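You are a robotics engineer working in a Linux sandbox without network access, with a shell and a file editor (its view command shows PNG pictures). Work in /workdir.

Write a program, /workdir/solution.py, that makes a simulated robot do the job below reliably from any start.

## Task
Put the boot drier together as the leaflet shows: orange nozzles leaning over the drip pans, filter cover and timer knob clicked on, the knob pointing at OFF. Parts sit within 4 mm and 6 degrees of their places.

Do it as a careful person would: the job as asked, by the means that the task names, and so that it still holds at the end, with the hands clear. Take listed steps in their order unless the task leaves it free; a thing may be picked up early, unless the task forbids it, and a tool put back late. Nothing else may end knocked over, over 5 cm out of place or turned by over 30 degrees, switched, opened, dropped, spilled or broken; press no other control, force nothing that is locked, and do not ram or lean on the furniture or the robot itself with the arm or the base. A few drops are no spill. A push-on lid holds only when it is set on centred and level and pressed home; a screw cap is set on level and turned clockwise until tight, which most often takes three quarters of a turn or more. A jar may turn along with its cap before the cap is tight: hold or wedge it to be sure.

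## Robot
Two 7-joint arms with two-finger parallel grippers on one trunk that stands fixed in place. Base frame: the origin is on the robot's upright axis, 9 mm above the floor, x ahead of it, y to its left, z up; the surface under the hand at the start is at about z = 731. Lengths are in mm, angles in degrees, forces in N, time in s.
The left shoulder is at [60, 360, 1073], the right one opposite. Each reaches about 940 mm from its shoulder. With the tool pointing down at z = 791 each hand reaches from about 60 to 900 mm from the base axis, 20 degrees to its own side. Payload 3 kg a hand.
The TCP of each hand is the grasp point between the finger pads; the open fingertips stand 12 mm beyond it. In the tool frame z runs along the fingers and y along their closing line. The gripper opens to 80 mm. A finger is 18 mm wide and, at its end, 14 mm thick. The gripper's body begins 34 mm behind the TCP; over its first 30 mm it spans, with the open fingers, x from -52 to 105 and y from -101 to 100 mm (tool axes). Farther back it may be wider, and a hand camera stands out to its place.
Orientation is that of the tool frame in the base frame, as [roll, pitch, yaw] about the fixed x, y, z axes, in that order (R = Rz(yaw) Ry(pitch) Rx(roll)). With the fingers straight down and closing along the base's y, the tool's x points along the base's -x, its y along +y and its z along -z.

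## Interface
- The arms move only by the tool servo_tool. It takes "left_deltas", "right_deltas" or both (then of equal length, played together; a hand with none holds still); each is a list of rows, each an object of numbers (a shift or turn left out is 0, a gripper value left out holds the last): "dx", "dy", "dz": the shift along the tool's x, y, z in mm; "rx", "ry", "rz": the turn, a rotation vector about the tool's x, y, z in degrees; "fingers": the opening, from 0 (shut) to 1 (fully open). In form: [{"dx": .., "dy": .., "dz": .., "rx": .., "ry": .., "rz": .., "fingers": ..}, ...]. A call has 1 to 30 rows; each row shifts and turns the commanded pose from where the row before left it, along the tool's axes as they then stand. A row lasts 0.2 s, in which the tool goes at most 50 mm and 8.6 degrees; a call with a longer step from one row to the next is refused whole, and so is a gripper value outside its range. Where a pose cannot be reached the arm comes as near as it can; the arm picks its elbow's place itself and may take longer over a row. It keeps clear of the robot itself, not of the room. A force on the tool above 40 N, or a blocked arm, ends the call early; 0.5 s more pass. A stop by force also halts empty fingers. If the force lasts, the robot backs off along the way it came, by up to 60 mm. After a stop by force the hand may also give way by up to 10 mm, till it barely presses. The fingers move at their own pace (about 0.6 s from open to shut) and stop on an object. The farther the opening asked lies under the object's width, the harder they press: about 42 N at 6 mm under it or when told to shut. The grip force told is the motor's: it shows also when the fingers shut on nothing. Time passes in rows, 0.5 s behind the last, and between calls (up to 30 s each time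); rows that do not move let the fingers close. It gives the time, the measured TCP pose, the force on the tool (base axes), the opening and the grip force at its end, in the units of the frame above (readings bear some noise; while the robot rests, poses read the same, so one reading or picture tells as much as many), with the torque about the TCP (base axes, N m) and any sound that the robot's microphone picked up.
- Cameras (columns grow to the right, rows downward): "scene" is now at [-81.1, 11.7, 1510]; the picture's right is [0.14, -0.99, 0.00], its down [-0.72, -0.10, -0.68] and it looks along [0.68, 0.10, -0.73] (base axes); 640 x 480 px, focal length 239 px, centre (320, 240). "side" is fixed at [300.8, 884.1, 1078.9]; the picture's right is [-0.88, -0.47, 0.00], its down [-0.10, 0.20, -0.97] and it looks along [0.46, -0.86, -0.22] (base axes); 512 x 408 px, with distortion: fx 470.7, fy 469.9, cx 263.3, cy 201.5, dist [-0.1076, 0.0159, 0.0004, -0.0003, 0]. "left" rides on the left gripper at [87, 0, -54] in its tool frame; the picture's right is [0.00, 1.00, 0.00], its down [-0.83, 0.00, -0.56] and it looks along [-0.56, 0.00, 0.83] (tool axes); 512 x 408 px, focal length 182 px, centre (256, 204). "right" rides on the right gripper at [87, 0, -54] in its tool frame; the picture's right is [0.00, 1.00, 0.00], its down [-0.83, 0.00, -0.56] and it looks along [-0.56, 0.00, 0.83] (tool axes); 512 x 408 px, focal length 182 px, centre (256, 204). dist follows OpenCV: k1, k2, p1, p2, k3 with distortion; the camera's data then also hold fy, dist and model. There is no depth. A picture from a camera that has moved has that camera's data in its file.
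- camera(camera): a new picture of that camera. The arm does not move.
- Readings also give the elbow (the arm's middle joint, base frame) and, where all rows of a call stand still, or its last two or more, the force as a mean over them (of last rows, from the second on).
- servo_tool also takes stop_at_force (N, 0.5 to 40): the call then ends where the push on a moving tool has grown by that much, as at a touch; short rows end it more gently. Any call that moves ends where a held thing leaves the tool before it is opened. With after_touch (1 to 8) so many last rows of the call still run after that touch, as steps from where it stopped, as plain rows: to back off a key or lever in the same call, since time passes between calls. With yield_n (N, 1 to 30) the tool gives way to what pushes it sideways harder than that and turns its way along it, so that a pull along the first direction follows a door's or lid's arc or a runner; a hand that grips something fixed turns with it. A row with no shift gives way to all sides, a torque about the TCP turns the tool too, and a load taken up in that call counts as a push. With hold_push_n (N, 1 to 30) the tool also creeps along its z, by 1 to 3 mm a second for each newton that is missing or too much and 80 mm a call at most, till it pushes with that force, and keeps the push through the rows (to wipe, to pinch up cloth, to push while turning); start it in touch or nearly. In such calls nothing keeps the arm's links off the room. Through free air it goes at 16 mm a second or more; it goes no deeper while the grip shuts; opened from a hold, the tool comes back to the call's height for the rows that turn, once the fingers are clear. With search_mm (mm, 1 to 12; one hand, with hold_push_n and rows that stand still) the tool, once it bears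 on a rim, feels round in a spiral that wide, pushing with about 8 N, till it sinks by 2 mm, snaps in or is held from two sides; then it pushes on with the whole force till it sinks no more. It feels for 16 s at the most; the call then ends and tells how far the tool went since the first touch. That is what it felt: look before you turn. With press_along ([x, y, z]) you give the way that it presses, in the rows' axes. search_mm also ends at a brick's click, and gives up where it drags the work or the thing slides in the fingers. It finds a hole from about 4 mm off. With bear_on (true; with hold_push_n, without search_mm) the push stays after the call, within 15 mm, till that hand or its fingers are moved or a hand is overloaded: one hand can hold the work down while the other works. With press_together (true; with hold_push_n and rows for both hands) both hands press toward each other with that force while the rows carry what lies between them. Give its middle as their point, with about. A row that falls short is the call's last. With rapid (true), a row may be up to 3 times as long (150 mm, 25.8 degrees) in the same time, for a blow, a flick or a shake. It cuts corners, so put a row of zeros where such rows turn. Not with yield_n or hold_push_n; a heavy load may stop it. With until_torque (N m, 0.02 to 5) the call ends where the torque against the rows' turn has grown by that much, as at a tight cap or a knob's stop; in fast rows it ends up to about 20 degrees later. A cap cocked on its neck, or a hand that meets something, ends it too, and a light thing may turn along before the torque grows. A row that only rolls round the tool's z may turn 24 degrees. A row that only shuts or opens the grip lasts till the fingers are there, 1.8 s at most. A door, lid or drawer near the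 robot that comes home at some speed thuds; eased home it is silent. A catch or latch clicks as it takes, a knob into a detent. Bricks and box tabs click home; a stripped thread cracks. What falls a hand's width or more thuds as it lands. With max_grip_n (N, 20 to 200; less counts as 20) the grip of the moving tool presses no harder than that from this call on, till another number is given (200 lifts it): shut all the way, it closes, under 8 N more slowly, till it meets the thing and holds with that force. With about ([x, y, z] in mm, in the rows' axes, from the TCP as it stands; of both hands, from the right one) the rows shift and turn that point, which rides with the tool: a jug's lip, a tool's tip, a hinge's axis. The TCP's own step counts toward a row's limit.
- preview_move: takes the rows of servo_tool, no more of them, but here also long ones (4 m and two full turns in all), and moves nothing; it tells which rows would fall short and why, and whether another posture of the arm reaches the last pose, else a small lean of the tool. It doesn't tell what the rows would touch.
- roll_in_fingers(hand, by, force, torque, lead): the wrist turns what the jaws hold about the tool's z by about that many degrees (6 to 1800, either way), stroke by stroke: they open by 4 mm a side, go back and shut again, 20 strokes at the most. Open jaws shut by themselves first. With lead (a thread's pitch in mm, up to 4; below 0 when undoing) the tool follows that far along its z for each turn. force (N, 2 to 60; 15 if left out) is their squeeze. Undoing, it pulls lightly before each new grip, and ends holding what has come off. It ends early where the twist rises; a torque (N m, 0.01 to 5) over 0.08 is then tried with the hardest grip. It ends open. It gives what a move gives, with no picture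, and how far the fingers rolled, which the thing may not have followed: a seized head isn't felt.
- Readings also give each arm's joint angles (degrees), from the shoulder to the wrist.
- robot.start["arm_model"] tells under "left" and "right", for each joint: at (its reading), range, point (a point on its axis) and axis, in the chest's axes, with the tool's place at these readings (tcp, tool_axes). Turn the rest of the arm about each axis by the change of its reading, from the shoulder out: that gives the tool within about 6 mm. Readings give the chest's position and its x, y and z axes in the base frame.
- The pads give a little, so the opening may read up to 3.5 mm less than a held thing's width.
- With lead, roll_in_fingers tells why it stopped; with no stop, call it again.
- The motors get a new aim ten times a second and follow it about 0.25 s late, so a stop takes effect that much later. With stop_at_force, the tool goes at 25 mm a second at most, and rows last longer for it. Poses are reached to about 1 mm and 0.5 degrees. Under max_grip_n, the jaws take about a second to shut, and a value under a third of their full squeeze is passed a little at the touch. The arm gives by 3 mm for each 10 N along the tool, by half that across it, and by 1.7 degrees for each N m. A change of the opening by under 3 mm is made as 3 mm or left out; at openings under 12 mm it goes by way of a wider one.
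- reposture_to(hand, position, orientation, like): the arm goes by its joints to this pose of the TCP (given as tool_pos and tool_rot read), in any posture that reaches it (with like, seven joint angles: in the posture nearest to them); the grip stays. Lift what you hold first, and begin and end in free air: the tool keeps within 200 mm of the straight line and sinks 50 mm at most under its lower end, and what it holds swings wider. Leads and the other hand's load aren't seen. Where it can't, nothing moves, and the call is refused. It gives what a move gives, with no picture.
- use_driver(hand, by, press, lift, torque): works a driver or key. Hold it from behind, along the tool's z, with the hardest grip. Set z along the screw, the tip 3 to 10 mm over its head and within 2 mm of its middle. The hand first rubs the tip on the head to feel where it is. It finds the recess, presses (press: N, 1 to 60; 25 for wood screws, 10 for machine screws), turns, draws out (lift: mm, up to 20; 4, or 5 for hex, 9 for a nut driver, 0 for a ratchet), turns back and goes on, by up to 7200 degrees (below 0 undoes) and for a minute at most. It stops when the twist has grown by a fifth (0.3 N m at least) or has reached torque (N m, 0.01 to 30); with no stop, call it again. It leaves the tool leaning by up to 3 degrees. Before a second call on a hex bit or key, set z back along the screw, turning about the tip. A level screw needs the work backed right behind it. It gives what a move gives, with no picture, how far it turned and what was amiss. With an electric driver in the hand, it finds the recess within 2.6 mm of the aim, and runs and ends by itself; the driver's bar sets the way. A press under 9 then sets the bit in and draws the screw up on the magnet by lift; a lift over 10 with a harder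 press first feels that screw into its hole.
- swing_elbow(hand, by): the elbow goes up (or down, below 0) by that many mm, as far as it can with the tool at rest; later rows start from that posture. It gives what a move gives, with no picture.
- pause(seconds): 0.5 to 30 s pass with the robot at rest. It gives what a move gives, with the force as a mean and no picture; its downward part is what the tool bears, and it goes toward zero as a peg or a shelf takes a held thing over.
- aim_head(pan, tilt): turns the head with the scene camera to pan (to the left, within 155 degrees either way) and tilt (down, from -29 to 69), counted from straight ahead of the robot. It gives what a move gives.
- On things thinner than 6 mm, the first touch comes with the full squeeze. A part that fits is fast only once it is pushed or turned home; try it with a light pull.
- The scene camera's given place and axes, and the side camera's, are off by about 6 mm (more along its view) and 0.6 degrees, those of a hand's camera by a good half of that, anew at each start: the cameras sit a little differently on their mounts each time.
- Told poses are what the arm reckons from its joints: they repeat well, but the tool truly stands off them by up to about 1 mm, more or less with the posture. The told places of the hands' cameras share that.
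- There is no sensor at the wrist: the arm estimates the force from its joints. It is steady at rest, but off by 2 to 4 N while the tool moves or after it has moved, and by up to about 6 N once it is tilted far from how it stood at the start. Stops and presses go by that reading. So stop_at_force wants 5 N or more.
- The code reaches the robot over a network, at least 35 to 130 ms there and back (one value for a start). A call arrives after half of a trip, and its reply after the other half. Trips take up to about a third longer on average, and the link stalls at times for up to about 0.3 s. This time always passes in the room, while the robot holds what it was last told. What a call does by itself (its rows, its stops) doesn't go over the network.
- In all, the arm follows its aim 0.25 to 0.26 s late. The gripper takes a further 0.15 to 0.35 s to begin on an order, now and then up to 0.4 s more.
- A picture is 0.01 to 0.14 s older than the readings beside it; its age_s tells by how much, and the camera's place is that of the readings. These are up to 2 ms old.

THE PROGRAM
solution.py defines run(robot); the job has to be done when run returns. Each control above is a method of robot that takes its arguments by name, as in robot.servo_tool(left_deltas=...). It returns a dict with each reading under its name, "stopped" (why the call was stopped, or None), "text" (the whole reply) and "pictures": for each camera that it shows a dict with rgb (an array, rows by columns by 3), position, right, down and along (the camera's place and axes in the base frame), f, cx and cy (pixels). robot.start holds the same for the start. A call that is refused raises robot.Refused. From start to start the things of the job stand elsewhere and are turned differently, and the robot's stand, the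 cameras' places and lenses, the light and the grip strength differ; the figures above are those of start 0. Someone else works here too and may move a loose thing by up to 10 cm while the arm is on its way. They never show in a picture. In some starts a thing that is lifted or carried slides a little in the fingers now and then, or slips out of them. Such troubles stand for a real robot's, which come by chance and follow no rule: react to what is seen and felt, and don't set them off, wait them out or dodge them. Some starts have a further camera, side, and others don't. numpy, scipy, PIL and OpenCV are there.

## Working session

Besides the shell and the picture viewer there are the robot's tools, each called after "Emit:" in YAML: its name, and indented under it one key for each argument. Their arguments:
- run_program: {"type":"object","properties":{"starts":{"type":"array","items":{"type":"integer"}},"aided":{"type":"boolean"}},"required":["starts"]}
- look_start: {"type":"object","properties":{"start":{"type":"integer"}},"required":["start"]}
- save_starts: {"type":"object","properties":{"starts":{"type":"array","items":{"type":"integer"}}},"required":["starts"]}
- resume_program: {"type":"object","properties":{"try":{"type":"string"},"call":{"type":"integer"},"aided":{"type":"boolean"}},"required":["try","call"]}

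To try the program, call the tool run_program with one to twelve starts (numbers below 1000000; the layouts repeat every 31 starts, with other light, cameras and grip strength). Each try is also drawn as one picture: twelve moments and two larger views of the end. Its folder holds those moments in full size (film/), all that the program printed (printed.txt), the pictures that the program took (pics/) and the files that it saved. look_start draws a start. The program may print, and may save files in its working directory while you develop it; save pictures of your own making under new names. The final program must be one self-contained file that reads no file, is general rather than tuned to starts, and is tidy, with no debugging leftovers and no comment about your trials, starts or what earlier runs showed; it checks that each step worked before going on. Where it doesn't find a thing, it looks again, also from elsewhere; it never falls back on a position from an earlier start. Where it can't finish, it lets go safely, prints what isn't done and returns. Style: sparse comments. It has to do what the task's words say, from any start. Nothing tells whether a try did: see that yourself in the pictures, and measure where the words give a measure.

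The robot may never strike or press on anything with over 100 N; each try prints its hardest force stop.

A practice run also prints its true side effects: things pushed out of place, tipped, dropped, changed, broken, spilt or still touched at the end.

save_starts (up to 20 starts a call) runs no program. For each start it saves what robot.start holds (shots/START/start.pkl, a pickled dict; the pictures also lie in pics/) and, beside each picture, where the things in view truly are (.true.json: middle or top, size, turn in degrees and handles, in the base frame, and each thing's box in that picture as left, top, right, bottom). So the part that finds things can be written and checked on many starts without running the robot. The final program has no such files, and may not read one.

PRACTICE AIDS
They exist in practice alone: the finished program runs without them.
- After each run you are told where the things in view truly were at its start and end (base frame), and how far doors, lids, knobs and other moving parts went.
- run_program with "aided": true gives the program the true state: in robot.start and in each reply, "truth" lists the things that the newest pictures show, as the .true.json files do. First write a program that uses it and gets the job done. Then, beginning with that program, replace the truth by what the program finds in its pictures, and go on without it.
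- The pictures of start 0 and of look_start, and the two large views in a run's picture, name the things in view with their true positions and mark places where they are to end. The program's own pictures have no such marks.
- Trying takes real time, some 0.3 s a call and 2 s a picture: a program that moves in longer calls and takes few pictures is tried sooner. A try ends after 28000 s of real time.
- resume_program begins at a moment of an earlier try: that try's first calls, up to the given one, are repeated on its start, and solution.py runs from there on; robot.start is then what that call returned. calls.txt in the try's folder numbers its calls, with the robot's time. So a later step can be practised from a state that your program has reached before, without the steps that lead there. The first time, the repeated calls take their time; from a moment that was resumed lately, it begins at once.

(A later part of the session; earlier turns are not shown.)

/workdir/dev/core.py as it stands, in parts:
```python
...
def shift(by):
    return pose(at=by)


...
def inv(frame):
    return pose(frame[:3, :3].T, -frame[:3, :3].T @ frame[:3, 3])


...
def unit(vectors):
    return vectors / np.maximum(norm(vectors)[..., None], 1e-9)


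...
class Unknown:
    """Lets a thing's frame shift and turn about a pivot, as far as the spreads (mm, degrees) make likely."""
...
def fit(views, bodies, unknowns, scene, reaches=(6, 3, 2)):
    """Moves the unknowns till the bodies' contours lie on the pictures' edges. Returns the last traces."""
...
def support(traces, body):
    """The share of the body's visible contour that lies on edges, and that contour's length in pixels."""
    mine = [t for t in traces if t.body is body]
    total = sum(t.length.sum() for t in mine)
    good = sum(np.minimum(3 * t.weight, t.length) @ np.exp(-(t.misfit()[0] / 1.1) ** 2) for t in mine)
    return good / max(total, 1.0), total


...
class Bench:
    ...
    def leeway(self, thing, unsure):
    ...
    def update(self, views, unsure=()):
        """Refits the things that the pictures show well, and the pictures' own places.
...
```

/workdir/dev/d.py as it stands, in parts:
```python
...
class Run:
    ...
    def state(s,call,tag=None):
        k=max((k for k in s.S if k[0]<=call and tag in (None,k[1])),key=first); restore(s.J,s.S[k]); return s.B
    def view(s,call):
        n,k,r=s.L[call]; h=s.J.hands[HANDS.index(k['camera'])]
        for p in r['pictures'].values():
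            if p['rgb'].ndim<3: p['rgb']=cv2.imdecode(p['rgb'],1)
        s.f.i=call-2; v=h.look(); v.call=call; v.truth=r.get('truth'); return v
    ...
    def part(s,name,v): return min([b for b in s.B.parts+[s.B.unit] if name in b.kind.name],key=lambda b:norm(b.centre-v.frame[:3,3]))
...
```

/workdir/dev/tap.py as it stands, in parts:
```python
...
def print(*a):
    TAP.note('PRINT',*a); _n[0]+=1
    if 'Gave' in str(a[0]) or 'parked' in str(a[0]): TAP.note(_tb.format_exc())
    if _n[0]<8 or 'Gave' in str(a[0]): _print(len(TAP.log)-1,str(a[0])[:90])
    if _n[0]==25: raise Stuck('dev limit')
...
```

View /workdir/pics/k.png

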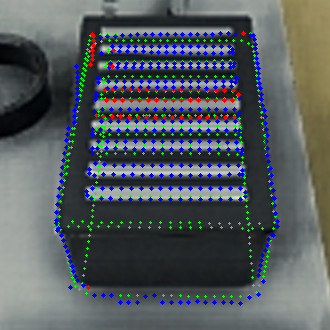

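```bash
cd /workdir && cat src/20_shapes.py src/30_fit.py; cat dev/d.py
```

```text
# ---------------------------------------------------------------- the kit and the hand

TABLE, DARK, GREY, WHITE, ORANGE, BLUE, BROWN, VAGUE, HIDDEN = range(9)
DECK = 52.3
BOOT_PORTS, GLOVE_PORTS = [(-110, 48), (110, 48)], [(-38, 54), (38, 54)]
PAN_BEDS = [(-105, -38), (105, -38)]
FILTER_BED, CEDAR_CUP, SPINDLE = (-30, -42), (0, 8), (40, -46)


def stripes(paint, size, places, height):
    return [Solid(paint, prism(oblong(*size, 0, at), height, height + 0.2), bevel=0) for at in places]


def sleeve(outside, inside, *heights, paint=DARK):
    return Solid(paint, prism(outside, *heights), prism(inside, *heights), crisp=paint != VAGUE)


def horn(radius=2.3):
    rings = [(16.3, 19.9, 39), (17.3, -20, 40), (13.7, -24.7, 87.1), (13.7, -40, 87.1), (14.4, -45.6, 82.2)]
    return np.array([[side * (x - radius + radius * np.cos(up)), y + radius * np.sin(up) * np.cos(around),
                      z + radius * np.sin(up) * np.sin(around)] for x, y, z in rings for side in (-1, 1)
                     for up in np.radians([20, 55, 90]) for around in np.radians(np.arange(0, 360, 30))])


UNIT = Shape(
    [Solid(GREY, np.vstack([prism(oblong(282, 164, 5.5), 0), prism(oblong(283.8, 163.8, 5.5), DECK - 3.3),
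                            prism(oblong(277.2, 157.2, 5.5), DECK)])),
     sleeve(oblong(57.6, 37.7, 4, FILTER_BED), oblong(49.3, 29.7, 0, FILTER_BED), DECK, DECK + 10.2),
     sleeve(disc(33.9, CEDAR_CUP), disc(25, CEDAR_CUP), DECK, DECK + 10.5),
     Solid(VAGUE, prism(disc(6, SPINDLE), DECK, DECK + 10), crisp=False)]
    + [Solid(DARK, prism(oblong(27.7, 37.7, 0, at), DECK, DECK + 17.3)) for at in BOOT_PORTS]
    + [Solid(DARK, prism(oblong(23.7, 19.7, 0, at), DECK, DECK + 15.3)) for at in GLOVE_PORTS]
    + [sleeve(oblong(63, 73, 5, at), oblong(55, 65, 2, at), DECK, DECK + 5, paint=VAGUE) for at in PAN_BEDS])
FILTER = Shape([Solid(WHITE, prism(oblong(50, 30), 0, 22))] + stripes(VAGUE, (5, 28), [(-22.5, 0), (22.5, 0)], 22))
COVER = Shape([sleeve(oblong(64, 44, 4.3), oblong(59, 39), 0, 26), Solid(DARK, prism(oblong(64, 44), 26, 28))]
              + stripes(GREY, (2.25, 32), [(x, 0) for x in range(-24, 25, 6)], 28))
KNOB = Shape([Solid(ORANGE, prism(disc(30), 0, 20), bevel=0.5)])
CEDAR = Shape([Solid(BROWN, prism(disc(26), 0, 26))])
PAN = Shape([Solid(DARK, prism(oblong(54, 64, 5.1), 0, 18))])
GLOVE_DUCT = Shape([Solid(DARK, prism(oblong(30, 26, 4), 0, 55))])
BOOT_DUCT = Shape([Solid(DARK, prism(oblong(34, 44, 4), 0, 95))])
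BLADE = [(15.8, 26.8), (25, 47.4), (23.15, 76), (20.5, 84), (15, 89.1), (8, 91.2)]
PADDLE = Shape([Solid(BLUE, prism(oblong(23.7, 20), 0, 16)), Solid(BLUE, prism(oblong(30, 26), 16, 26.8)),
                Solid(BLUE, np.vstack([block((-x, x), (-8.3, 8.3), [z]) for x, z in BLADE]))])
NOZZLE = Shape([Solid(ORANGE, prism(oblong(27.8, 38), 0, 18)), Solid(ORANGE, prism(oblong(34, 44), 18, 41)),
                Solid(ORANGE, horn())] + stripes(DARK, (18.5, 2.4), [(0, -27.6), (0, -31.9), (0, -36.3)], 89.4))
LEAFLET = Shape([Solid(WHITE, np.vstack([block((-210, 210), (-96, -90), [0]), block((-210, 210), (54, 60), [264])])),
                 Solid(WHITE, block((-210, 210), (-93, 96), (0, 3))),
                 Solid(VAGUE, np.vstack([block((-195, 195), (-90, 92), [3]), block((-195, 195), [58], [260])]),
                       crisp=False)])

FINGER = Shape([Solid(DARK, np.vstack([block((-9.75, 9.75), (1.5, 8.85), [-4.9]),
                                       block((-8.7, 8.7), (1.5, 9.25), [9.75])]), bevel=0)]
               + [Solid(paint, np.vstack(pieces), crisp=False) for paint, *pieces in [
                   (VAGUE, block((-10, 10), (-2, 1.5), (-5.2, 10))),
                   (GREY, block((-8.7, 8.7), (9, 12.5), (-4.8, 9.6))),
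                   (GREY, block((-9.5, 9.5), (8.85, 14), [-4.9]), block((-10, 10), (18, 26), [-21])),
                   (VAGUE, block((-10, 10), (12.5, 15.5), (10, -5)), block((-11, 11), [28], [-21])),
                   (VAGUE, block((-11.5, 11.5), (9, 28), (-36, -21)))]])
PALM = Shape([Solid(VAGUE, block((-21, 21), (-105, 105), (-100, -33)), crisp=False)])
LOOKS = collections.defaultdict(lambda: {DARK: 1}, {
    UNIT: {GREY: 1, DARK: 0.6}, LEAFLET: {GREY: 1, DARK: 0.5}, FILTER: {GREY: 1, DARK: 0.2},
    COVER: {DARK: 1, GREY: 0.8}, KNOB: {ORANGE: 1, BROWN: 0.3}, NOZZLE: {ORANGE: 1, BROWN: 0.3},
    PADDLE: {BLUE: 1}, CEDAR: {BROWN: 1, ORANGE: 0.1}})


# ---------------------------------------------------------------- fitting shapes to pictures

TABLE_RGB = np.array([170, 160, 110], np.float32)
FREE = 50.0
ON_TABLE, LYING = (FREE, FREE, 0.4, 0.1, 0.1, FREE), (FREE, FREE, 0.4, 0.5, 0.5, FREE)


def contrast_table():
    """For each paint against each other, the colour weights that are larger on the first."""
    table = np.zeros((VAGUE + 1, VAGUE + 1, 3))
    pairs = {(GREY, TABLE): (-0.44, -0.22, 0.87), (WHITE, TABLE): (-0.7, -0.2, 1.1), (WHITE, GREY): (1.6, 0.3, -1.5),
             (ORANGE, TABLE): (0.62, -0.72, -0.32), (BROWN, TABLE): (1.2, -1.6, 0), (BLUE, DARK): (-0.62, 0, 0.78)}
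    pairs.update({(paint, DARK): (0.58, 0.58, 0.58) for paint in (TABLE, GREY, WHITE)})
    pairs.update({(BLUE, ground): (-0.72, -0.25, 0.65) for ground in (TABLE, GREY, WHITE)})
    for ground in (DARK, GREY, WHITE, BLUE):
        pairs.update({(ORANGE, ground): (0.75, -0.2, -0.63), (BROWN, ground): (1.3, -0.3, -1.15)})
    for (a, b), weights in pairs.items():
        table[a, b], table[b, a] = weights, np.negative(weights)
    return table


CONTRAST = contrast_table()


class Body:
    """A shape at a pose: in the base frame, or in the frame of the hand or body that carries it."""

    def __init__(self, shape, frame, parent=None):
        self.shape, self.frame, self.parent = shape, frame, parent

    @property
    def world(self):
        return self.parent.frame @ self.frame if self.parent else self.frame

    @property
    def centre(self):
        return apply(self.world, self.shape.centre)

    def attach(self, parent):
        self.frame, self.parent = inv(parent.frame) @ self.world if parent else self.world, parent


class Mount:
    """A camera's pose on its hand, and how many pixels bright areas bleed into dark ones in its pictures."""

    def __init__(self, frame):
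        self.frame, self.bleed = frame, 0.54


class View:
    """A hand camera's picture, with the tool's pose and the fingers as they stood."""

    def __init__(self, hand, picture):
        self.hand, self.frame, self.mount = hand, hand.frame, hand.mount
        self.focal, self.middle = picture["f"], np.array([picture["cx"], picture["cy"]]) - 0.5
        self.rgb = balanced(picture["rgb"])
        side = shift(Y * hand.opening / 2)
        self.fingers = [Body(FINGER, side, hand), Body(FINGER, turn(180 * Z) @ side, hand)]
        self.gripper = self.fingers + [Body(PALM, pose(), hand)]

    @property
    def camera(self):
        return self.frame @ self.mount.frame

    def seen(self, body):
        """The body's pose in the camera's frame."""
        return inv(self.mount.frame) @ body.frame if body.parent is self.hand else inv(self.camera) @ body.world

    def pixels(self, points):
        return self.middle + self.focal * points[..., :2] / np.maximum(points[..., 2:], 1.0)

    def rays(self, pixels):
        return unit(np.c_[(pixels - self.middle) / self.focal, np.ones(len(pixels))])

    def within(self, pixels, margin=3):
        return ((pixels > margin) & (pixels < np.array(self.rgb.shape[1::-1]) - 1 - margin)).all(-1)

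    def cast(self, pixels, bodies):
        """Distance and paint that the bodies and the gripper should show at the pixels."""
        rays = self.rays(pixels)
        depth, paint = np.full(len(rays), np.inf), np.full(len(rays), TABLE)
        for body in bodies + self.gripper:
            seen = self.seen(body)
            which = passing(apply(seen, body.shape.centre), body.shape.radius, rays)
            if len(which):
                found, colour = body.shape.cast(inv(seen)[:3, 3], rays[which] @ seen[:3, :3])
                nearer = found < depth[which]
                depth[which[nearer]], paint[which[nearer]] = found[nearer], colour[nearer]
        return depth, paint

    def depths(self, bodies):
        """The distance to the bodies and the gripper at every fourth pixel."""
        coarse = np.mgrid[2:self.rgb.shape[0]:4, 2:self.rgb.shape[1]:4]
        return self.cast(coarse.reshape(2, -1).T[:, ::-1], bodies)[0].reshape(coarse.shape[1:])

    def paints(self):
        """Each pixel's paint, judged by its colour."""
        rgb = cv2.GaussianBlur(self.rgb, (3, 3), 0.6)
        red, green, blue = np.log(rgb + 8).transpose(2, 0, 1)
        warm, cool, light = red - green, blue - green, rgb.max(2)
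        rules = {HIDDEN: ndimage.binary_dilation(self.depths([]) < np.inf, border_value=1).repeat(4, 0).repeat(4, 1),
                 ORANGE: (warm > 0.28) & (cool < -0.52), BROWN: (warm > 0.15) & (cool < -0.22),
                 BLUE: (warm < -0.2) & (cool > 0.1), TABLE: (warm > -0.02) & (cool < -0.21) & (light > 55),
                 DARK: light < 80, GREY: abs(warm) < 0.11}
        return np.select(list(rules.values()), list(rules), VAGUE).astype(np.uint8)

    def paint_at(self, points, screens=()):
        points = apply(inv(self.camera), points)
        column, row = self.pixels(points).round().astype(int).clip(0, np.array(self.paints.shape[::-1]) - 1).T
        if screens:
            return np.where(norm(points) > self.depths(screens)[row // 4, column // 4], HIDDEN, self.paints[row, column])
        return self.paints[row, column]

    def share_of_table(self, body):
        """How much bare table shows where the body should."""
        return (self.paint_at(apply(body.world, body.shape.skin[0])) == TABLE).mean()

    def grain(self):
        light = np.log(self.rgb.mean(2) + 15)
        return np.tanh(20 * (cv2.GaussianBlur(light, (0, 0), 1) - cv2.GaussianBlur(light, (0, 0), 2.5)))

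    def likeness(self, earlier, body):
        """How much a held body looks as it did in an earlier picture, whatever the light."""
        inside = (self.depths([body]) < self.depths([])).repeat(4, 0).repeat(4, 1)
        return unit(self.grain[inside]) @ unit(earlier.grain[inside])

    def shows_colour_of(self, body, scene):
        """For some pixels where the body should be in plain sight, whether they have its colour."""
        pixels = self.pixels(apply(self.seen(body), body.shape.skin[0]))
        pixels = pixels[self.within(pixels)]
        column, row = pixels[self.cast(pixels, [body])[0] <= self.cast(pixels, scene)[0]].round().astype(int).T
        paints = self.paints[row, column]
        return np.isin(paints[paints != HIDDEN], list(LOOKS[body.shape]))

    def outline(self, body):
        """The body's contours: points in its frame, their pixels, outward normals, paints and lengths."""
        seen, edges = self.seen(body), body.shape.edges
        sight = edges[:, 0] - inv(seen)[:3, 3]
        which = np.flatnonzero((sight * edges[:, 2]).sum(1) * (sight * edges[:, 3]).sum(1) < 0)
        points, steps, one, other = edges[which].transpose(1, 0, 2) @ seen[:3, :3].T
        points = points + seen[:3, 3]
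        pixels = self.pixels(points)
        along = self.pixels(points + steps) - pixels
        normals = unit(along)[:, ::-1] * (1, -1)
        normals *= np.sign(((self.pixels(points + 0.1 * (one + other)) - pixels) * normals).sum(1))[:, None]
        keep = self.within(pixels) & (points[:, 2] > 20)
        return (edges[which[keep], 0], pixels[keep], normals[keep], body.shape.edge_paint[which[keep]],
                norm(along[keep]))


def balanced(rgb):
    """The picture scaled so that the table has its usual colour."""
    rgb = rgb.astype(np.float32)
    some = rgb[:300:4, ::4].reshape(-1, 3)
    red, green, blue = some.T
    wood = (green > 70) & (blue < 0.93 * green) & (blue > 0.4 * green) & (abs(red / (green + 1) - 1.05) < 0.17)
    return rgb * (TABLE_RGB / np.median(some[wood], axis=0)) if wood.sum() > 200 else rgb


def sample(image, pixels):
    pixels = pixels.astype(np.float32)
    return cv2.remap(image, pixels[..., 0], pixels[..., 1], cv2.INTER_LINEAR, borderMode=cv2.BORDER_REPLICATE)


class Trace:
    """Where a picture shows a body's visible contours, sought within some pixels of where they should be."""

    def __init__(self, view, body, scene, reach):
        self.view, self.body = view, body
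        points, pixels, normals, paint, length = view.outline(body)
        distance = norm(apply(view.seen(body), points))
        aside = np.array([[0], [-0.7], [0.7], [1.9]]) + np.array([[0], [0], [1], [1]]) * 0.6 * view.focal / distance
        probes = pixels + aside[..., None] * normals
        depth, shown = (a.reshape(4, -1) for a in view.cast(probes.reshape(-1, 2), scene))
        weights = CONTRAST[paint, shown[2]]
        keep = (depth[0] > distance - 2) & (shown[1] == paint) & (shown[2] == shown[3]) & weights.any(1)
        self.points, self.normals, self.length = points[keep], normals[keep], length[keep]
        self.found, self.weight, self.darker = pixels[keep], np.zeros(keep.sum()), np.zeros(keep.sum())
        if keep.any():
            self.seek(weights[keep], reach)

    def seek(self, weights, reach):
        steps = np.arange(-reach - 1.25, reach + 1.3, 0.5)
        line = self.found[:, None] + steps[:, None] * self.normals[:, None]
        aside = (self.normals[:, ::-1] * (1, -1))[:, None]
        colours = sum(sample(self.view.rgb, line + k * aside) for k in (-1, 0, 1)) / 3
        level = (colours * weights[:, None]).sum(2)
        fall, steps = level[:, :-3] - level[:, 3:], steps[:-3] + 0.75
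        inner = fall[:, 1:-1]
        peaks = np.where((inner >= fall[:, :-2]) & (inner > fall[:, 2:]), np.maximum(inner, 0), 0)
        best = (peaks * np.exp(-0.5 * (steps[1:-1] / reach) ** 2)).argmax(1)
        rows = np.arange(len(best))
        before, peak, after = (fall[rows, best + k] for k in range(3))
        fine = np.clip(0.25 * (after - before) / np.maximum(2 * peak - before - after, 1e-3), -0.5, 0.5)
        self.found = self.found + (steps[best + 1] + fine)[:, None] * self.normals
        inside, outside = (sample(self.view.rgb, (self.found + k * self.normals)[None])[0] for k in (-1.5, 1.5))
        share = (inside - outside) * weights
        darker = (share * (outside - inside) / (outside + inside + 1)).sum(1) / np.maximum(share.sum(1), 5)
        self.darker = np.clip(darker, -1, 1)
        self.found += self.view.mount.bleed * self.darker[:, None] * self.normals
        self.weight = np.clip((peaks[rows, best] - 5) / 15, 0, 1) * self.length

    def misfit(self):
        """Each point's miss in pixels, its place in the base frame, and the miss's gradient there."""
        view, camera = self.view, self.view.camera
        points = apply(view.seen(self.body), self.points)
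        miss = ((view.pixels(points) - self.found) * self.normals).sum(1)
        depth = np.maximum(points[:, 2:], 1.0)
        slope = np.c_[self.normals, -(self.normals * points[:, :2] / depth).sum(1)] * view.focal / depth
        return miss, apply(camera, points), slope @ camera[:3, :3].T


class Unknown:
    """Lets a thing's frame shift and turn about a pivot, as far as the spreads (mm, degrees) make likely."""

    def __init__(self, thing, spread, pivot=None):
        self.thing, self.start, self.spread = thing, thing.frame, np.array(spread, float)
        self.pivot = thing.frame[:3, 3] if pivot is None else np.array(pivot, float)
        self.change = np.zeros(6)

    def step(self, by):
        self.change += by
        self.thing.frame = shift(self.change[:3]) @ turn(self.change[3:], self.pivot) @ self.start

    def jacobian(self, trace, points, slope):
        view, body = trace.view, trace.body
        held = body.parent is view.hand
        if self.thing is body:
            sign, parent = 1, view.frame if held else body.world @ inv(body.frame)
        elif self.thing is body.parent:
            sign, parent = 1, pose()
        elif self.thing is view.mount:
            sign, parent = -1, view.frame
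        elif self.thing is view and not held:
            sign, parent = -1, pose()
        else:
            return None
        arm = points - apply(parent, self.pivot + self.change[:3])
        return sign * np.c_[slope @ parent[:3, :3], np.radians(np.cross(arm, slope) @ parent[:3, :3])]


def fit(views, bodies, unknowns, scene, reaches=(6, 3, 2)):
    """Moves the unknowns till the bodies' contours lie on the pictures' edges. Returns the last traces."""
    prior = np.concatenate([u.spread for u in unknowns]) ** -2
    for reach in reaches:
        traces = [Trace(view, body, scene, reach) for view in views
                  for body in bodies + (view.fingers if any(u.thing is view.mount for u in unknowns) else [])]
        for width in (0.6 * reach, 0.35 * reach, 0.2 * reach):
            normal = np.diag(prior)
            pull = -prior * np.concatenate([u.change for u in unknowns])
            for trace in traces:
                miss, points, slope = trace.misfit()
                blocks = {i: u.jacobian(trace, points, slope) for i, u in enumerate(unknowns)}
                used = [i for i in blocks if blocks[i] is not None]
                if used and len(miss):
                    columns = np.concatenate([np.arange(6) + 6 * i for i in used])
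                    jacobian = np.hstack([blocks[i] for i in used])
                    weighted = jacobian.T * (trace.weight / (1 + (miss / width) ** 2))
                    normal[np.ix_(columns, columns)] += weighted @ jacobian
                    pull[columns] -= weighted @ miss
            for unknown, by in zip(unknowns, np.linalg.solve(normal, pull).reshape(-1, 6)):
                unknown.step(by)
    return traces


def support(traces, body):
    """The share of the body's visible contour that lies on edges, and that contour's length in pixels."""
    mine = [t for t in traces if t.body is body]
    total = sum(t.length.sum() for t in mine)
    good = sum(np.minimum(3 * t.weight, t.length) @ np.exp(-(t.misfit()[0] / 1.1) ** 2) for t in mine)
    return good / max(total, 1.0), total


import sys; sys.path.insert(0,'/workdir/dev')
from core import *
import core
from util import tile
import pickle,time,glob,types
np.set_printoptions(precision=2,suppress=True,linewidth=190)
SH={'drier unit':UNIT,'boot duct':BOOT_DUCT,'glove duct':GLOVE_DUCT,'boot nozzle':NOZZLE,'glove paddle':PADDLE,'drip pan':PAN,'air filter':FILTER,'cedar block':CEDAR,'filter cover':COVER,'timer knob':KNOB,'leaflet':LEAFLET}
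NM={id(v):k for k,v in SH.items()}
def tbody(t):
    sh=SH[t['name']]; b=Body(sh,shift([*t['centre'][:2],t['foot_top_z'][0]])@turn(Z*t['yaw'])@shift(-sh.centre*[1,1,0])); b.name=t['name']; return b
def readlog(d):
    L=pickle.load(open(d+'/log.pkl','rb'))
    for n,k,r in L:
        for p in r['pictures'].values(): p['rgb']=cv2.imdecode(p['rgb'],1)
    return L
class Fake:
    Refused=type('Refused',(Exception,),{})
    def __init__(s,L): s.L=L; s.start=L[0][2]; s.i=0
    def __getattr__(s,name):
        def call(**kw):
            s.i+=1
            assert s.L[s.i][0]==name,(s.i,name,s.L[s.i][0])
            return s.L[s.i][2]
        return call
def load(d):
    L=readlog(d); f=Fake(L); hands={h:Hand(f,h) for h in HANDS}; views=[]; th={}
    for i,(n,k,r) in enumerate(L):
        if len(views)<8:
            for t in r.get('truth') or []:
                if t['name'] in SH: th[t['name'],tuple(t['centre'])]=t
        if n=='camera': f.i=i-2; v=hands[k['camera']].look(); v.call=i; v.truth=r.get('truth'); views.append(v)
    return [tbody(t) for t in th.values()],list(hands.values()),views
def draw(view,bodies,scene,k=3,crop=None,pad=8):
    im=cv2.resize(np.clip(view.rgb[:,:,::-1],0,255).astype(np.uint8),None,fx=k,fy=k,interpolation=cv2.INTER_CUBIC)
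    for b in bodies:
        pts,px,n,_,_=view.outline(b)
        if not len(px): continue
        vis=view.cast(px,scene)[0]>norm(apply(view.seen(b),pts))-3
        for q in px[vis]: cv2.circle(im,tuple(((q+.5)*k*16-8).astype(int)),14,(0,255,0),-1,cv2.LINE_AA,4)
    if crop is not None:
        px=view.pixels(apply(view.seen(crop),crop.shape.corners)); a=np.maximum(px.min(0)-pad,0)*k; b=(px.max(0)+pad)*k
        im=im[int(a[1]):int(b[1]),int(a[0]):int(b[0])]
    return im[::-1,::-1].copy()
exec(open('/workdir/dev/snap.py').read())
class Run:
    def __init__(s,d):
        s.d=d=d if '/' in d else 'runs/%s_start%s'%tuple(d.split('_')); s.L=pickle.load(open(d+'/log.pkl','rb')); s.S=pickle.load(open(d+'/states.pkl','rb')); s.f=Fake(s.L); s.J=Job(s.f); s.B=s.J.bench
    def state(s,call,tag=None):
        k=max((k for k in s.S if k[0]<=call and tag in (None,k[1])),key=first); restore(s.J,s.S[k]); return s.B
    def view(s,call):
        n,k,r=s.L[call]; h=s.J.hands[HANDS.index(k['camera'])]
        for p in r['pictures'].values():
            if p['rgb'].ndim<3: p['rgb']=cv2.imdecode(p['rgb'],1)
        s.f.i=call-2; v=h.look(); v.call=call; v.truth=r.get('truth'); return v
    def views(s,a,b): return [s.view(i) for i in range(a,min(b+1,len(s.L))) if s.L[i][0]=='camera']
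    def post(s,call):
        v=s.view(call); s.state(call,'post'); v.frame=v.hand.frame; return v
    def part(s,name,v): return min([b for b in s.B.parts+[s.B.unit] if name in b.kind.name],key=lambda b:norm(b.centre-v.frame[:3,3]))
def crop(v,b,scene,size=330,pad=10,marks=True):
    px=v.pixels(apply(v.seen(b),b.shape.corners)); c=(px.min(0)+px.max(0))/2; h=(px.max(0)-px.min(0)).max()/2+pad; k=size/2/h
    M=np.array([[-k,0,size/2+k*c[0]],[0,-k,size/2+k*c[1]]]); im=cv2.warpAffine(np.clip(v.rgb[:,:,::-1],0,255).astype(np.uint8),M,(size,size),flags=cv2.INTER_CUBIC); P=lambda q:tuple((M@np.r_[q,1]).round().astype(int))
    if marks:
        for q in v.outline(b)[1]: cv2.circle(im,P(q),1,(0,255,0),-1)
        t=Trace(v,b,scene,2)
        for q,w,l in zip(t.found,t.weight,t.length): cv2.circle(im,P(q),2,(255,0,0) if w>l/3 else (0,0,255),-1)
    return im
```

```bash
cd /workdir && export OMP_NUM_THREADS=1; cat dev/snap.py dev/tap.py; cat > dev/t70.py <<'E'
from d import *
R=Run('036_372')
print([k for k in R.S if 88<k[0]<115])
v=R.view(95); B=R.state(95,'pre'); v.frame=v.hand.frame
co=R.part('cover',v); print(co.centre, (inv(B.unit.frame)@co.world)[:3,3], [t['centre'] for t in v.truth if 'cover' in t['name']], [p.kind.name for p in B.parts if p.seat])
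f0=co.frame; vf=v.frame; others={p:p.frame for p in B.bodies}
for reaches in [(5,3,2,1.5),(3,2,1.5),(2,1.5),(7,5,3,2,1.5)]:
  for dz in (0,1.5):
    for p,f in others.items(): p.frame=f
    co.frame=shift(dz*Z)@f0; v.frame=vf
    things=[B.unit,co]
    un=[B.leeway(t,t is co) for t in things]+[Unknown(v,(1.5,1.5,1.5,.2,.2,.2))]
    tr=fit([v],things,un,B.bodies,reaches)
    print(reaches,dz,support(tr,co),un[1].change,un[2].change)
E
python dev/t70.py
```

```text
def snapshot(J):
    B=J.bench
    return dict(height=B.height,unit=B.unit.frame,leaflet=B.leaflet.frame,ground=B.ground,seats=[(KINDS.index(s.kind),s.frame) for s in B.seats],
      parts=[(KINDS.index(p.kind),p.frame,'u' if p.parent is B.unit else p.parent.name if p.parent else None,B.seats.index(p.seat) if p.seat else None) for p in B.parts],
      clues=list(B.clues),clicked=[KINDS.index(k) for k in B.clicked],hand=J.hand.name,mounts=[h.mount.frame for h in J.hands],offsets=[h.offset for h in J.hands])
def restore(J,S):
    B=J.bench; H={h.name:h for h in J.hands}; B.height=S['height']; B.unit=Part(BASE,S['unit']); B.leaflet=Body(LEAFLET,S['leaflet']); B.ground=S['ground']
    B.seats=[Part(KINDS[k],min(KINDS[k].seats,key=lambda s:abs(s-f).sum()),B.unit) for k,f in S['seats']]; B.parts=[]; J.load=None
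    for k,f,par,seat in S['parts']:
        p=Part(KINDS[k],f,B.unit if par=='u' else H.get(par)); p.seat=None if seat is None else B.seats[seat]; B.parts.append(p)
        if par in H: J.load=p
    B.clues=list(S['clues']); B.clicked={KINDS[k] for k in S['clicked']}; J.hand=H[S['hand']]
    for h,m,o in zip(J.hands,S['mounts'],S['offsets']): h.mount.frame=m; h.offset=o

import pickle as _pickle, time as _time, traceback as _tb
class Tap:
    """dev only: records every call"""
    def __init__(s, robot):
        s.r=robot; s.start=robot.start; s.Refused=robot.Refused; s.log=[]; s.add('start',{},robot.start); s.truth=robot.start.get('truth'); s.f=open('log.txt','w'); s.states={}
    def add(s,n,k,r):
        r=dict(r); r['pictures']={c:dict(p,rgb=cv2.imencode('.png',p['rgb'])[1]) for c,p in r.get('pictures',{}).items()}; s.log.append((n,k,r))
    def __getattr__(s, name):
        def call(**kw):
            r=getattr(s.r,name)(**kw); s.add(name,kw,r)
            if r.get('truth'): s.truth=r['truth']
            if r.get('heard') or (r['stopped'] and 'as much as was asked' not in r['stopped']): s.note('   !',r.get('heard',''),(r['stopped'] or '')[15:90],*[r[k] for k in r if 'first touch' in k])
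            return r
        return call
    def note(s,*a): _print(len(s.log)-1,*a,file=s.f,flush=True)
    def save(s): _pickle.dump(s.log,open('log.pkl','wb')); _pickle.dump(s.states,open('states.pkl','wb'))
_print=print; TAP=None; JOB=None
_n=[0]
def print(*a):
    TAP.note('PRINT',*a); _n[0]+=1
    if 'Gave' in str(a[0]) or 'parked' in str(a[0]): TAP.note(_tb.format_exc())
    if _n[0]<8 or 'Gave' in str(a[0]): _print(len(TAP.log)-1,str(a[0])[:90])
    if _n[0]==25: raise Stuck('dev limit')
def _wrap(cls,name,before=None,after=None):
    f=getattr(cls,name)
    def g(*a,**k):
        b=None
        try: b=before(*a,**k) if before else None
        except Exception as e: TAP.note('HOOK',name,e)
        r=f(*a,**k)
        try: after and after(r,b,*a,**k)
        except Exception as e: TAP.note('HOOK',name,e)
        return r
    setattr(cls,name,g)
AB={'air filter':'fi','filter cover':'co','timer knob':'kn','cedar block':'ce','drip pan':'pa','glove duct':'gd','glove paddle':'gp','boot duct':'bd','boot nozzle':'no','drier unit':'U'}
def _lean(f): return round(angle(-Z,f[:3,2]))
_wrap(Job,'carry_out',lambda j,c: TAP.note('DRAG',c.part.kind.name,c.part.centre.round(),c.by.round()) if isinstance(c,Drag) else c and TAP.note('CARRY',c.part.kind.name,c.hand.name,'cost %.0f'%c.cost,'w',c.width,c.opening,'at',c.part.centre.round(),'lean',_lean(c.part.world@c.grasp),_lean(c.target.world@inv(c.held)),'seat' if c.target in j.bench.seats else c.target.centre.round(),inv(c.held)[:3,3].round(1)))
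def _upd(r,b,B,views,*a,**k):
    held=[p for p in B.parts if p.parent and not p.seat]
    TAP.note('   see',*[(v.frame-f)[:3,3].round(1) for v,f in zip(views[:1],b[0])],' '.join('%s%d'%(AB[p.kind.name],100*s) for p,s in r.items()),*[('held',(p.frame-b[1][p])[:3,3].round(1).tolist(),turn_of(p.frame@inv(b[1][p])).round(1).tolist()) for p in held])
_wrap(Bench,'update',lambda B,views,*a,**k:([v.frame for v in views],{p:p.frame for p in B.parts}),_upd)
_wrap(Job,'push_home',lambda j,k,h,s:h(),lambda r,b,j,k,h,s:TAP.note('   push %.1f -> %.1f'%(b,h()),r,j.hand.read('ft_force')))
_wrap(Hand,'grip',None,lambda r,b,h,o,**k: o==0 and TAP.note('   grip',h.opening,h.read('grasp_force'),h.read('ft_force')))
_wrap(Bench,'settle',lambda B,p:min([p.kind.miss(p.world,s.world) for s in B.seats if s.kind is p.kind]),lambda r,b,B,p:b[0]<20 and TAP.note('   settle',AB[p.kind.name],'%.1f %.1f'%b,bool(r)))
_wrap(Bench,'seek',lambda B,*a,**k:(B.parts[:],_time.time()),lambda r,b,B,*a,**k:k.get('fallen') and TAP.note('   FOUND',[(AB[p.kind.name],p.centre.round().tolist(),p.world[2,:3].round(2).tolist(),min([(round(norm(t['centre']-p.centre)),t['tilt']) for t in TAP.truth or [] if t['name']==p.kind.name],default=0)) for p in B.parts if p not in b[0]],'missing',[AB[k.name] for k in B.missing],'%.1fs'%(_time.time()-b[1])))
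_wrap(Bench,'refit_slid',None,lambda r,b,B,v,p,f,s:TAP.note('   SLID? %.2f -> %.2f'%(s,r),(p.frame@inv(f))[:3,3].round(1),turn_of(p.frame@inv(f)).round(1)))
def _st(tag): return lambda j,*a,**k:TAP.states.__setitem__((len(TAP.log)-1,tag),snapshot(j))
_wrap(Job,'observe',_st('pre'),lambda r,b,j,*a,**k:_st('post')(j))
_wrap(Job,'find_missing',_st('loop'),lambda r,b,j,*a,**k:_st('found')(j))
_sr=set_right_way_up
def set_right_way_up(views,p,sc):
    f=p.frame; e=p.right_way_up; _sr(views,p,sc); e<np.inf and TAP.note('   WAYUP',AB[p.kind.name],p.frame is not f,p.world[2,2].round(2),round(e),round(p.right_way_up),[t['tilt'] for t in TAP.truth or [] if t['name']==p.kind.name and norm(t['centre']-p.centre)<20])
_fm=find_mark
def find_mark(views,knob,scene):
    f=knob.frame; r=_fm(views,knob,scene); TAP.note('   mark %.2f %.1f'%(r,turn_of(inv(f)@knob.frame)[2]),'yaw %.1f'%heading(knob.world[:3,0]),[t['yaw'] for t in TAP.truth or [] if t['name']=='timer knob']); return r
_run=run
def run(robot):
    global TAP
    TAP=Tap(robot); np.set_printoptions(suppress=True,linewidth=200)
    try: _run(TAP)
    except Exception: TAP.note(_tb.format_exc()); _print(_tb.format_exc()[-600:])
    finally: TAP.save()
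_wrap(Job,'click_on',None,lambda r,b,j,p:TAP.note('   click',j.hand.clicked))
[(90, 'post'), (93, 'pre'), (95, 'post'), (95, 'pre'), (97, 'post'), (97, 'loop')]
[659.88 156.11 809.97] [-32.85 -43.09  51.18] [[660.0, 155.0, 816.0]] ['air filter']
(5, 3, 2, 1.5) 0 (np.float64(0.5143355517435416), np.float64(1096.1474583568256)) [ 0.04 -0.11  0.05  0.12 -0.11 -0.18] [ 0.17 -0.02  0.13  0.02  0.13  0.  ]
(5, 3, 2, 1.5) 1.5 (np.float64(0.4677699397885074), np.float64(1027.2083186703176)) [-0.04 -0.44 -1.34  1.28  0.12 -0.37] [0.2  0.04 0.15 0.02 0.14 0.  ]
(3, 2, 1.5) 0 (np.float64(0.5251768271686214), np.float64(1109.3688725003149)) [ 0.04  0.2   0.35  0.16  0.29 -0.01] [ 0.16 -0.07  0.12  0.02  0.12  0.  ]
(3, 2, 1.5) 1.5 (np.float64(0.4712061130238686), np.float64(1042.3529538536814)) [-0.09 -0.86 -1.75  1.3   0.29 -0.41] [0.21 0.12 0.15 0.02 0.14 0.  ]
(2, 1.5) 0 (np.float64(0.5241177809890615), np.float64(1104.895734260009)) [0.09 0.58 0.74 0.34 0.43 0.03] [ 0.15 -0.14  0.11  0.02  0.12  0.  ]
(2, 1.5) 1.5 (np.float64(0.46657070825220487), np.float64(1048.0578075743942)) [-0.09 -1.07 -1.94  1.15  0.26 -0.36] [ 0.22  0.15  0.15  0.02  0.14 -0.  ]
(7, 5, 3, 2, 1.5) 0 (np.float64(0.47290422380048747), np.float64(1044.9712549892656)) [-0.04 -0.24  0.13  0.78  0.34 -0.21] [0.18 0.01 0.12 0.02 0.13 0.  ]
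(7, 5, 3, 2, 1.5) 1.5 (np.float64(0.47632918221921755), np.float64(1047.0460271199129)) [-0.02 -0.09 -1.13  0.96  0.44 -0.18] [ 0.19 -0.02  0.14  0.02  0.14  0.  ]
```

```bash
cd /workdir && export OMP_NUM_THREADS=1; sed -i "s/R.state(95,'pre')/R.state(93,'pre')/" dev/t70.py; python dev/t70.py; grep -h -A1 "settle co 0.0" runs/03[3-6]*/log.txt | grep see | grep -o "co[0-9]*" | sort | uniq -c | tr '\n' ' '
```

```text
[(90, 'post'), (93, 'pre'), (95, 'post'), (95, 'pre'), (97, 'post'), (97, 'loop')]
[660.47 154.96 811.19] [-30.  -42.   52.3] [[660.0, 155.0, 816.0]] ['air filter']
(5, 3, 2, 1.5) 0 (np.float64(0.9036545953672084), np.float64(1155.0525305800134)) [-0.04 -0.1   1.68  0.07  0.17 -0.19] [ 0.11  0.1   0.19 -0.1   0.19  0.  ]
(5, 3, 2, 1.5) 1.5 (np.float64(0.9037304142093708), np.float64(1155.7340532084831)) [-0.04 -0.04  0.27  0.1   0.18 -0.18] [ 0.13  0.1   0.21 -0.11  0.2   0.  ]
(3, 2, 1.5) 0 (np.float64(0.9036099810146517), np.float64(1155.0770527325585)) [-0.04 -0.1   1.68  0.07  0.17 -0.19] [ 0.11  0.1   0.19 -0.1   0.19  0.  ]
(3, 2, 1.5) 1.5 (np.float64(0.9037597037070153), np.float64(1155.742764341186)) [-0.03 -0.04  0.27  0.1   0.18 -0.18] [ 0.13  0.09  0.21 -0.11  0.2   0.  ]
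(2, 1.5) 0 (np.float64(0.9035966983307792), np.float64(1155.2104546008252)) [-0.04 -0.1   1.68  0.07  0.18 -0.19] [ 0.11  0.1   0.19 -0.1   0.19  0.  ]
(2, 1.5) 1.5 (np.float64(0.9036670617021835), np.float64(1155.711091965536)) [-0.04 -0.04  0.27  0.11  0.19 -0.19] [ 0.13  0.09  0.21 -0.11  0.2   0.  ]
(7, 5, 3, 2, 1.5) 0 (np.float64(0.9036381984488393), np.float64(1155.0508655386686)) [-0.04 -0.1   1.68  0.07  0.17 -0.19] [ 0.11  0.1   0.19 -0.1   0.19  0.  ]
(7, 5, 3, 2, 1.5) 1.5 (np.float64(0.9036752505461689), np.float64(1155.7327509288443)) [-0.04 -0.04  0.27  0.1   0.18 -0.18] [ 0.13  0.1   0.21 -0.11  0.2   0.  ]
      1 co52       3 co85       4 co87       3 co88       2 co89       6 co90       6 co91      13 co92       6 co93       1 co94       2 co95       1 co96 
```

```bash
cd /workdir && export OMP_NUM_THREADS=1; cat > dev/t70.py <<'E'
from d import *
R=Run('036_372')
v=R.view(95); B=R.state(93,'pre'); v.frame=v.hand.frame
co=R.part('cover',v)
f0=co.frame; vf=v.frame; others={p:p.frame for p in B.bodies}
for bleed in (0.54,0.4,0.3,0.7,0.8):
    v.mount.bleed=bleed
    for p,f in others.items(): p.frame=f
    v.frame=vf
    print(bleed,{p.kind.name:round(s,2) for p,s in B.update([v],[co]).items()},(inv(B.unit.frame)@co.world)[:3,3])
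E
python dev/t70.py; grep -n "bleed" src/*.py | cut -c1-170; sed -n 1,139p src/40_arm.py
```

```text
0.54 {'drier unit': np.float64(0.91), 'glove duct': np.float64(0.9), 'glove paddle': np.float64(0.94), 'filter cover': np.float64(0.9)} [-29.97 -42.15  53.85]
0.4 {'drier unit': np.float64(0.93), 'glove duct': np.float64(0.93), 'glove paddle': np.float64(0.94), 'filter cover': np.float64(0.91)} [-29.87 -42.1   53.8 ]
0.3 {'drier unit': np.float64(0.94), 'glove duct': np.float64(0.95), 'glove paddle': np.float64(0.94), 'filter cover': np.float64(0.9)} [-29.8  -42.08  53.76]
0.7 {'drier unit': np.float64(0.89), 'glove duct': np.float64(0.87), 'glove paddle': np.float64(0.94), 'filter cover': np.float64(0.89)} [-30.11 -42.25  53.87]
0.8 {'drier unit': np.float64(0.87), 'glove duct': np.float64(0.85), 'glove paddle': np.float64(0.94), 'filter cover': np.float64(0.88)} [-30.2  -42.32  53.89]
src/30_fit.py:44:    """A camera's pose on its hand, and how many pixels bright areas bleed into dark ones in its pictures."""
src/30_fit.py:47:        self.frame, self.bleed = frame, 0.54
src/30_fit.py:202:        self.found += self.view.mount.bleed * self.darker[:, None] * self.normals
# ---------------------------------------------------------------- the arms

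DOWN = turn(180 * Y)
CAMERA = shift((87, 0, -54)) @ turn(90 * Z) @ turn(-34.22 * X)
OPEN = 80.0
LONGEST, FLANGE, ROLL_MIDDLE, ROLL_HALF = 719, 207, -45, 164


def pointing(at, spin=0.0, pitch=0.0):
    """A tool pose: straight down with the camera toward the robot, then pitched ahead and spun."""
    return shift(at) @ turn(spin * Z) @ turn(-pitch * Y) @ DOWN


class Hand:
    def __init__(self, robot, name):
        self.robot, self.name, self.side = robot, name, 1 if name == "left" else -1
        self.shoulder = np.add(robot.start["chest position"], (60, 360 * self.side, 0))
        self.reply, self.offset, self.heard = robot.start, pose(), ""
        self.mount, self.view, self.failures = Mount(CAMERA), None, []
        self.rest = pointing((520, 750 * self.side, self.shoulder[2]))

    def read(self, what):
        return np.array(self.reply[f"{self.name}_{what}"])

    @property
    def told(self):
        return pose(Rotation.from_euler("xyz", self.read("tool_rot"), degrees=True).as_matrix(), self.read("tool_pos"))

    @property
    def frame(self):
        return self.told @ self.offset

    @property
    def opening(self):
        return float(self.read("width"))

    @property
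    def downward(self):
        return (-self.frame[2, :3]).tolist()

    @property
    def clicked(self):
        return "snap" in self.heard or "click" in self.heard

    @property
    def wound_up(self):
        joints = self.read("joint angles")
        return (abs(joints[:5:2]) > (115, 115, 95)).any() or joints[3] < 15

    def unwind(self):
        """Goes by the joints to a plain posture high over the table."""
        self.reply = self.robot.reposture_to(hand=self.name, position=[650, 330 * self.side, self.shoulder[2] + 30],
                                             orientation=[180, 0, 180], like=[3, 10, 0, 105, 0, 65, 3])

    def posture(self, frames):
        """For many tool poses, elbow up: the wrists, forearms, spans from the shoulder and last joint's angles."""
        along = frames[:, :3, 2]
        flange = frames[:, :3, 3] - FLANGE * along - self.shoulder
        forearm = unit(flange * (1, 1, 0))
        for _ in range(4):
            out = unit(forearm - along * dot(forearm, along)[:, None])
            wrist = flange - 88 * out
            span = norm(wrist)
            bend = np.arccos(np.clip((span ** 2 + 392.8 ** 2 - 326.6 ** 2) / (2 * 392.8 * span), -1, 1))
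            slope = np.maximum(np.arcsin(wrist[:, 2] / span) - bend - 0.21, -1.0)[:, None]
            forearm = unit(wrist * (1, 1, 0)) * np.cos(slope) + Z * np.sin(slope)
        roll = self.side * np.degrees(np.arctan2(-dot(out, frames[:, :3, 1]), -dot(out, frames[:, :3, 0])))
        return wrist + self.shoulder, forearm, span, wrap(roll - ROLL_MIDDLE) + ROLL_MIDDLE

    def coordinates(self, frame):
        """Place, lean and spin of a pose, the spin counted as the last joint can follow it."""
        lean = unit(np.cross(-Z, frame[:3, 2])) * angle(-Z, frame[:3, 2])
        rough = heading(frame[:3, 3] - self.shoulder) + self.side * self.posture(frame[None])[3][0]
        return np.r_[frame[:3, 3], lean, rough + wrap(heading(-(turn(-lean) @ frame)[:3, 0]) - rough)]

    def path(self, *frames, step=40.0):
        """The poses of the rows that lead from the first frame through the others, slowly where they go down."""
        rows = []
        for start, end in zip(frames, frames[1:]):
            a, b = self.coordinates(start), self.coordinates(end)
            if abs(wrap(b[6] - a[6])) < 20:
                b[6] = a[6] + wrap(b[6] - a[6])
            by = b - a
            count = int(np.ceil(max(norm(by[:3]) / step, -by[2] / 10, (norm(by[3:6]) + abs(by[6])) / 8, 1)))
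            rows += [shift(c[:3]) @ turn(c[3:6]) @ turn(c[6] * Z) @ DOWN for c in np.linspace(a, b, count + 1)[1:]]
        return rows

    def sweep(self, start, end):
        """Poses along a level way, bent so that the arm neither folds up nor overstretches."""
        tools = np.array([start] + self.path(start, end, step=28))
        spans = self.posture(tools)[2]
        wanted = spans.clip(min(spans[0], spans[-1], 560), LONGEST - 8)
        for _ in range(3):
            wrists, _, spans, _ = self.posture(tools)
            tools[:, :2, 3] += unit(wrists - self.shoulder)[:, :2] * (wanted - spans)[:, None]
        return tools

    def deltas(self, poses):
        steps = [inv(a) @ b for a, b in zip([self.frame] + poses, poses)]
        return [dict(zip(("dx", "dy", "dz", "rx", "ry", "rz"), np.r_[s[:3, 3], turn_of(s)].tolist())) for s in steps]

    def send(self, rows, **options):
        """Plays the rows; False if something stopped them."""
        for start in range(0, len(rows), 30):
            self.reply = self.robot.servo_tool(**{self.name + "_deltas": rows[start:start + 30]}, **options)
            self.heard += str(self.reply.get("heard", ""))
            if self.reply["stopped"]:
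                return False
        return True

    def go(self, *frames, step=40.0, opening=None, **options):
        rows = self.deltas(self.path(self.frame, *frames, step=step))
        if opening is not None:
            rows[0]["fingers"] = float(opening) / OPEN
        return self.send(rows, **options)

    def press(self, force):
        self.send([{}] * 8, hold_push_n=force, press_along=self.downward)

    def is_at(self, frame):
        offset = inv(frame) @ self.frame
        return norm(offset[:3, 3]) < 4 and norm(turn_of(offset)) < 3

    def grip(self, opening):
        """Opens or shuts the fingers, and waits till they have followed."""
        for _ in range(5):
            self.send([{"fingers": float(opening) / OPEN}])
            if self.opening > opening - 4 and (opening or self.read("grasp_force") > 10):
                break

    def look(self):
        self.reply = self.robot.pause(seconds=0.5)
        picture = self.robot.camera(camera=self.name)["pictures"][self.name]
        axes = Rotation.from_matrix(np.c_[picture["right"], picture["down"], picture["along"]]).as_matrix()
        self.offset = inv(self.told) @ pose(axes, picture["position"]) @ inv(CAMERA)
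        self.view = View(self, picture)
        return self.view
```

```bash
cd /workdir && sed -n 95,194p src/10_geometry.py
```

```text
def prism(outline, *heights):
    return np.vstack([np.c_[outline, np.full(len(outline), z)] for z in heights])


def block(xs, ys, zs):
    return np.array(list(itertools.product(xs, ys, zs)), float)


class Convex:
    """A convex hull: its planes, and sample points along its edges."""

    def __init__(self, points):
        hull = ConvexHull(points)
        self.corners = points[hull.vertices]
        self.planes = np.unique(hull.equations.round(5), axis=0)
        rows = []
        for i, k in itertools.product(range(len(hull.simplices)), range(3)):
            j = hull.neighbors[i, k]
            one, other = hull.equations[[i, j], :3]
            if i < j and one @ other < 0.99999:
                a, b = points[np.delete(hull.simplices[i], k)]
                count = max(1, round(norm(b - a) / 2))
                rows += [[a + (b - a) * (m + 0.5) / count, (b - a) / count, one, other] for m in range(count)]
        self.edges = np.array(rows)

    def span(self, origin, rays):
        slope = rays @ self.planes[:, :3].T + 1e-12
        reach = -(self.planes[:, :3] @ origin + self.planes[:, 3]) / slope
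        return np.where(slope < 0, reach, 0).max(1), np.where(slope > 0, reach, np.inf).min(1)

    def distance(self, points):
        return (points @ self.planes[:, :3].T + self.planes[:, 3]).max(1)


class Solid:
    """A painted convex piece, perhaps hollow. Only the edges of crisp pieces are measured."""

    def __init__(self, paint, points, hollow=None, crisp=True, bevel=1.3):
        self.paint, self.crisp = paint, crisp
        self.outer = Convex(points)
        self.inner = None if hollow is None else Convex(hollow)
        self.centre = (points.min(0) + points.max(0)) / 2
        self.radius = norm(points - self.centre).max()
        self.edges = self.outer.edges
        if self.inner:
            rim = self.inner.edges[self.outer.distance(self.inner.edges[:, 0]) > -0.01].copy()
            rim[:, 2:, :2] *= -1
            self.edges = np.concatenate([self.edges, rim])
        outward = unit(self.edges[:, 2] + self.edges[:, 3])
        cosine = np.maximum((outward * self.edges[:, 2]).sum(1, keepdims=True), 0.6)
        self.edges[:, 0] -= outward * bevel * (1 / cosine - 1)

    def hit(self, origin, rays):
        near, far = self.outer.span(origin, rays)
        if self.inner:
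            enter, leave = self.inner.span(origin, rays)
            near = np.where((enter < near + 0.01) & (leave > near), leave + 0.01, near)
        return np.where(near < far, near, np.inf)


class Shape:
    """A rigid thing made of solids, in its own frame."""

    def __init__(self, solids):
        self.solids = solids
        self.corners = np.vstack([s.outer.corners for s in solids])
        self.low, self.high = self.corners.min(0), self.corners.max(0)
        self.centre = (self.low + self.high) / 2
        self.radius = norm(self.corners - self.centre).max()
        crisp = [s for s in solids if s.crisp]
        self.edges = np.concatenate([s.edges for s in crisp] or [np.zeros((0, 4, 3))])
        self.edge_paint = np.array([s.paint for s in crisp for _ in s.edges], int)

    def skin(self):
        """Points just inside and just outside the surface."""
        thick = 3 + self.radius / 15
        points = np.random.default_rng(0).uniform(self.low - 2 * thick, self.high + 2 * thick, (8000, 3))
        depth = np.min([s.outer.distance(points) for s in self.solids], axis=0) / thick
        return points[(depth > -1.3) & (depth < -0.2)][:150], points[(depth > 0.2) & (depth < 1.3)][:150]

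    def cast(self, origin, rays):
        """Distance and paint at which each ray meets the shape."""
        depth, paint = np.full(len(rays), np.inf), np.zeros(len(rays), int)
        for solid in self.solids:
            which = passing(solid.centre - origin, solid.radius, rays)
            if len(which):
                found = solid.hit(origin, rays[which])
                nearer = found < depth[which]
                depth[which[nearer]], paint[which[nearer]] = found[nearer], solid.paint
        return depth, paint


def passing(centre, radius, rays):
    """Indices of the rays from the origin that pass through a ball."""
    beyond = centre @ centre - radius ** 2
    return np.flatnonzero(rays @ centre > (np.sqrt(beyond) if beyond > 0 else -np.inf))
```

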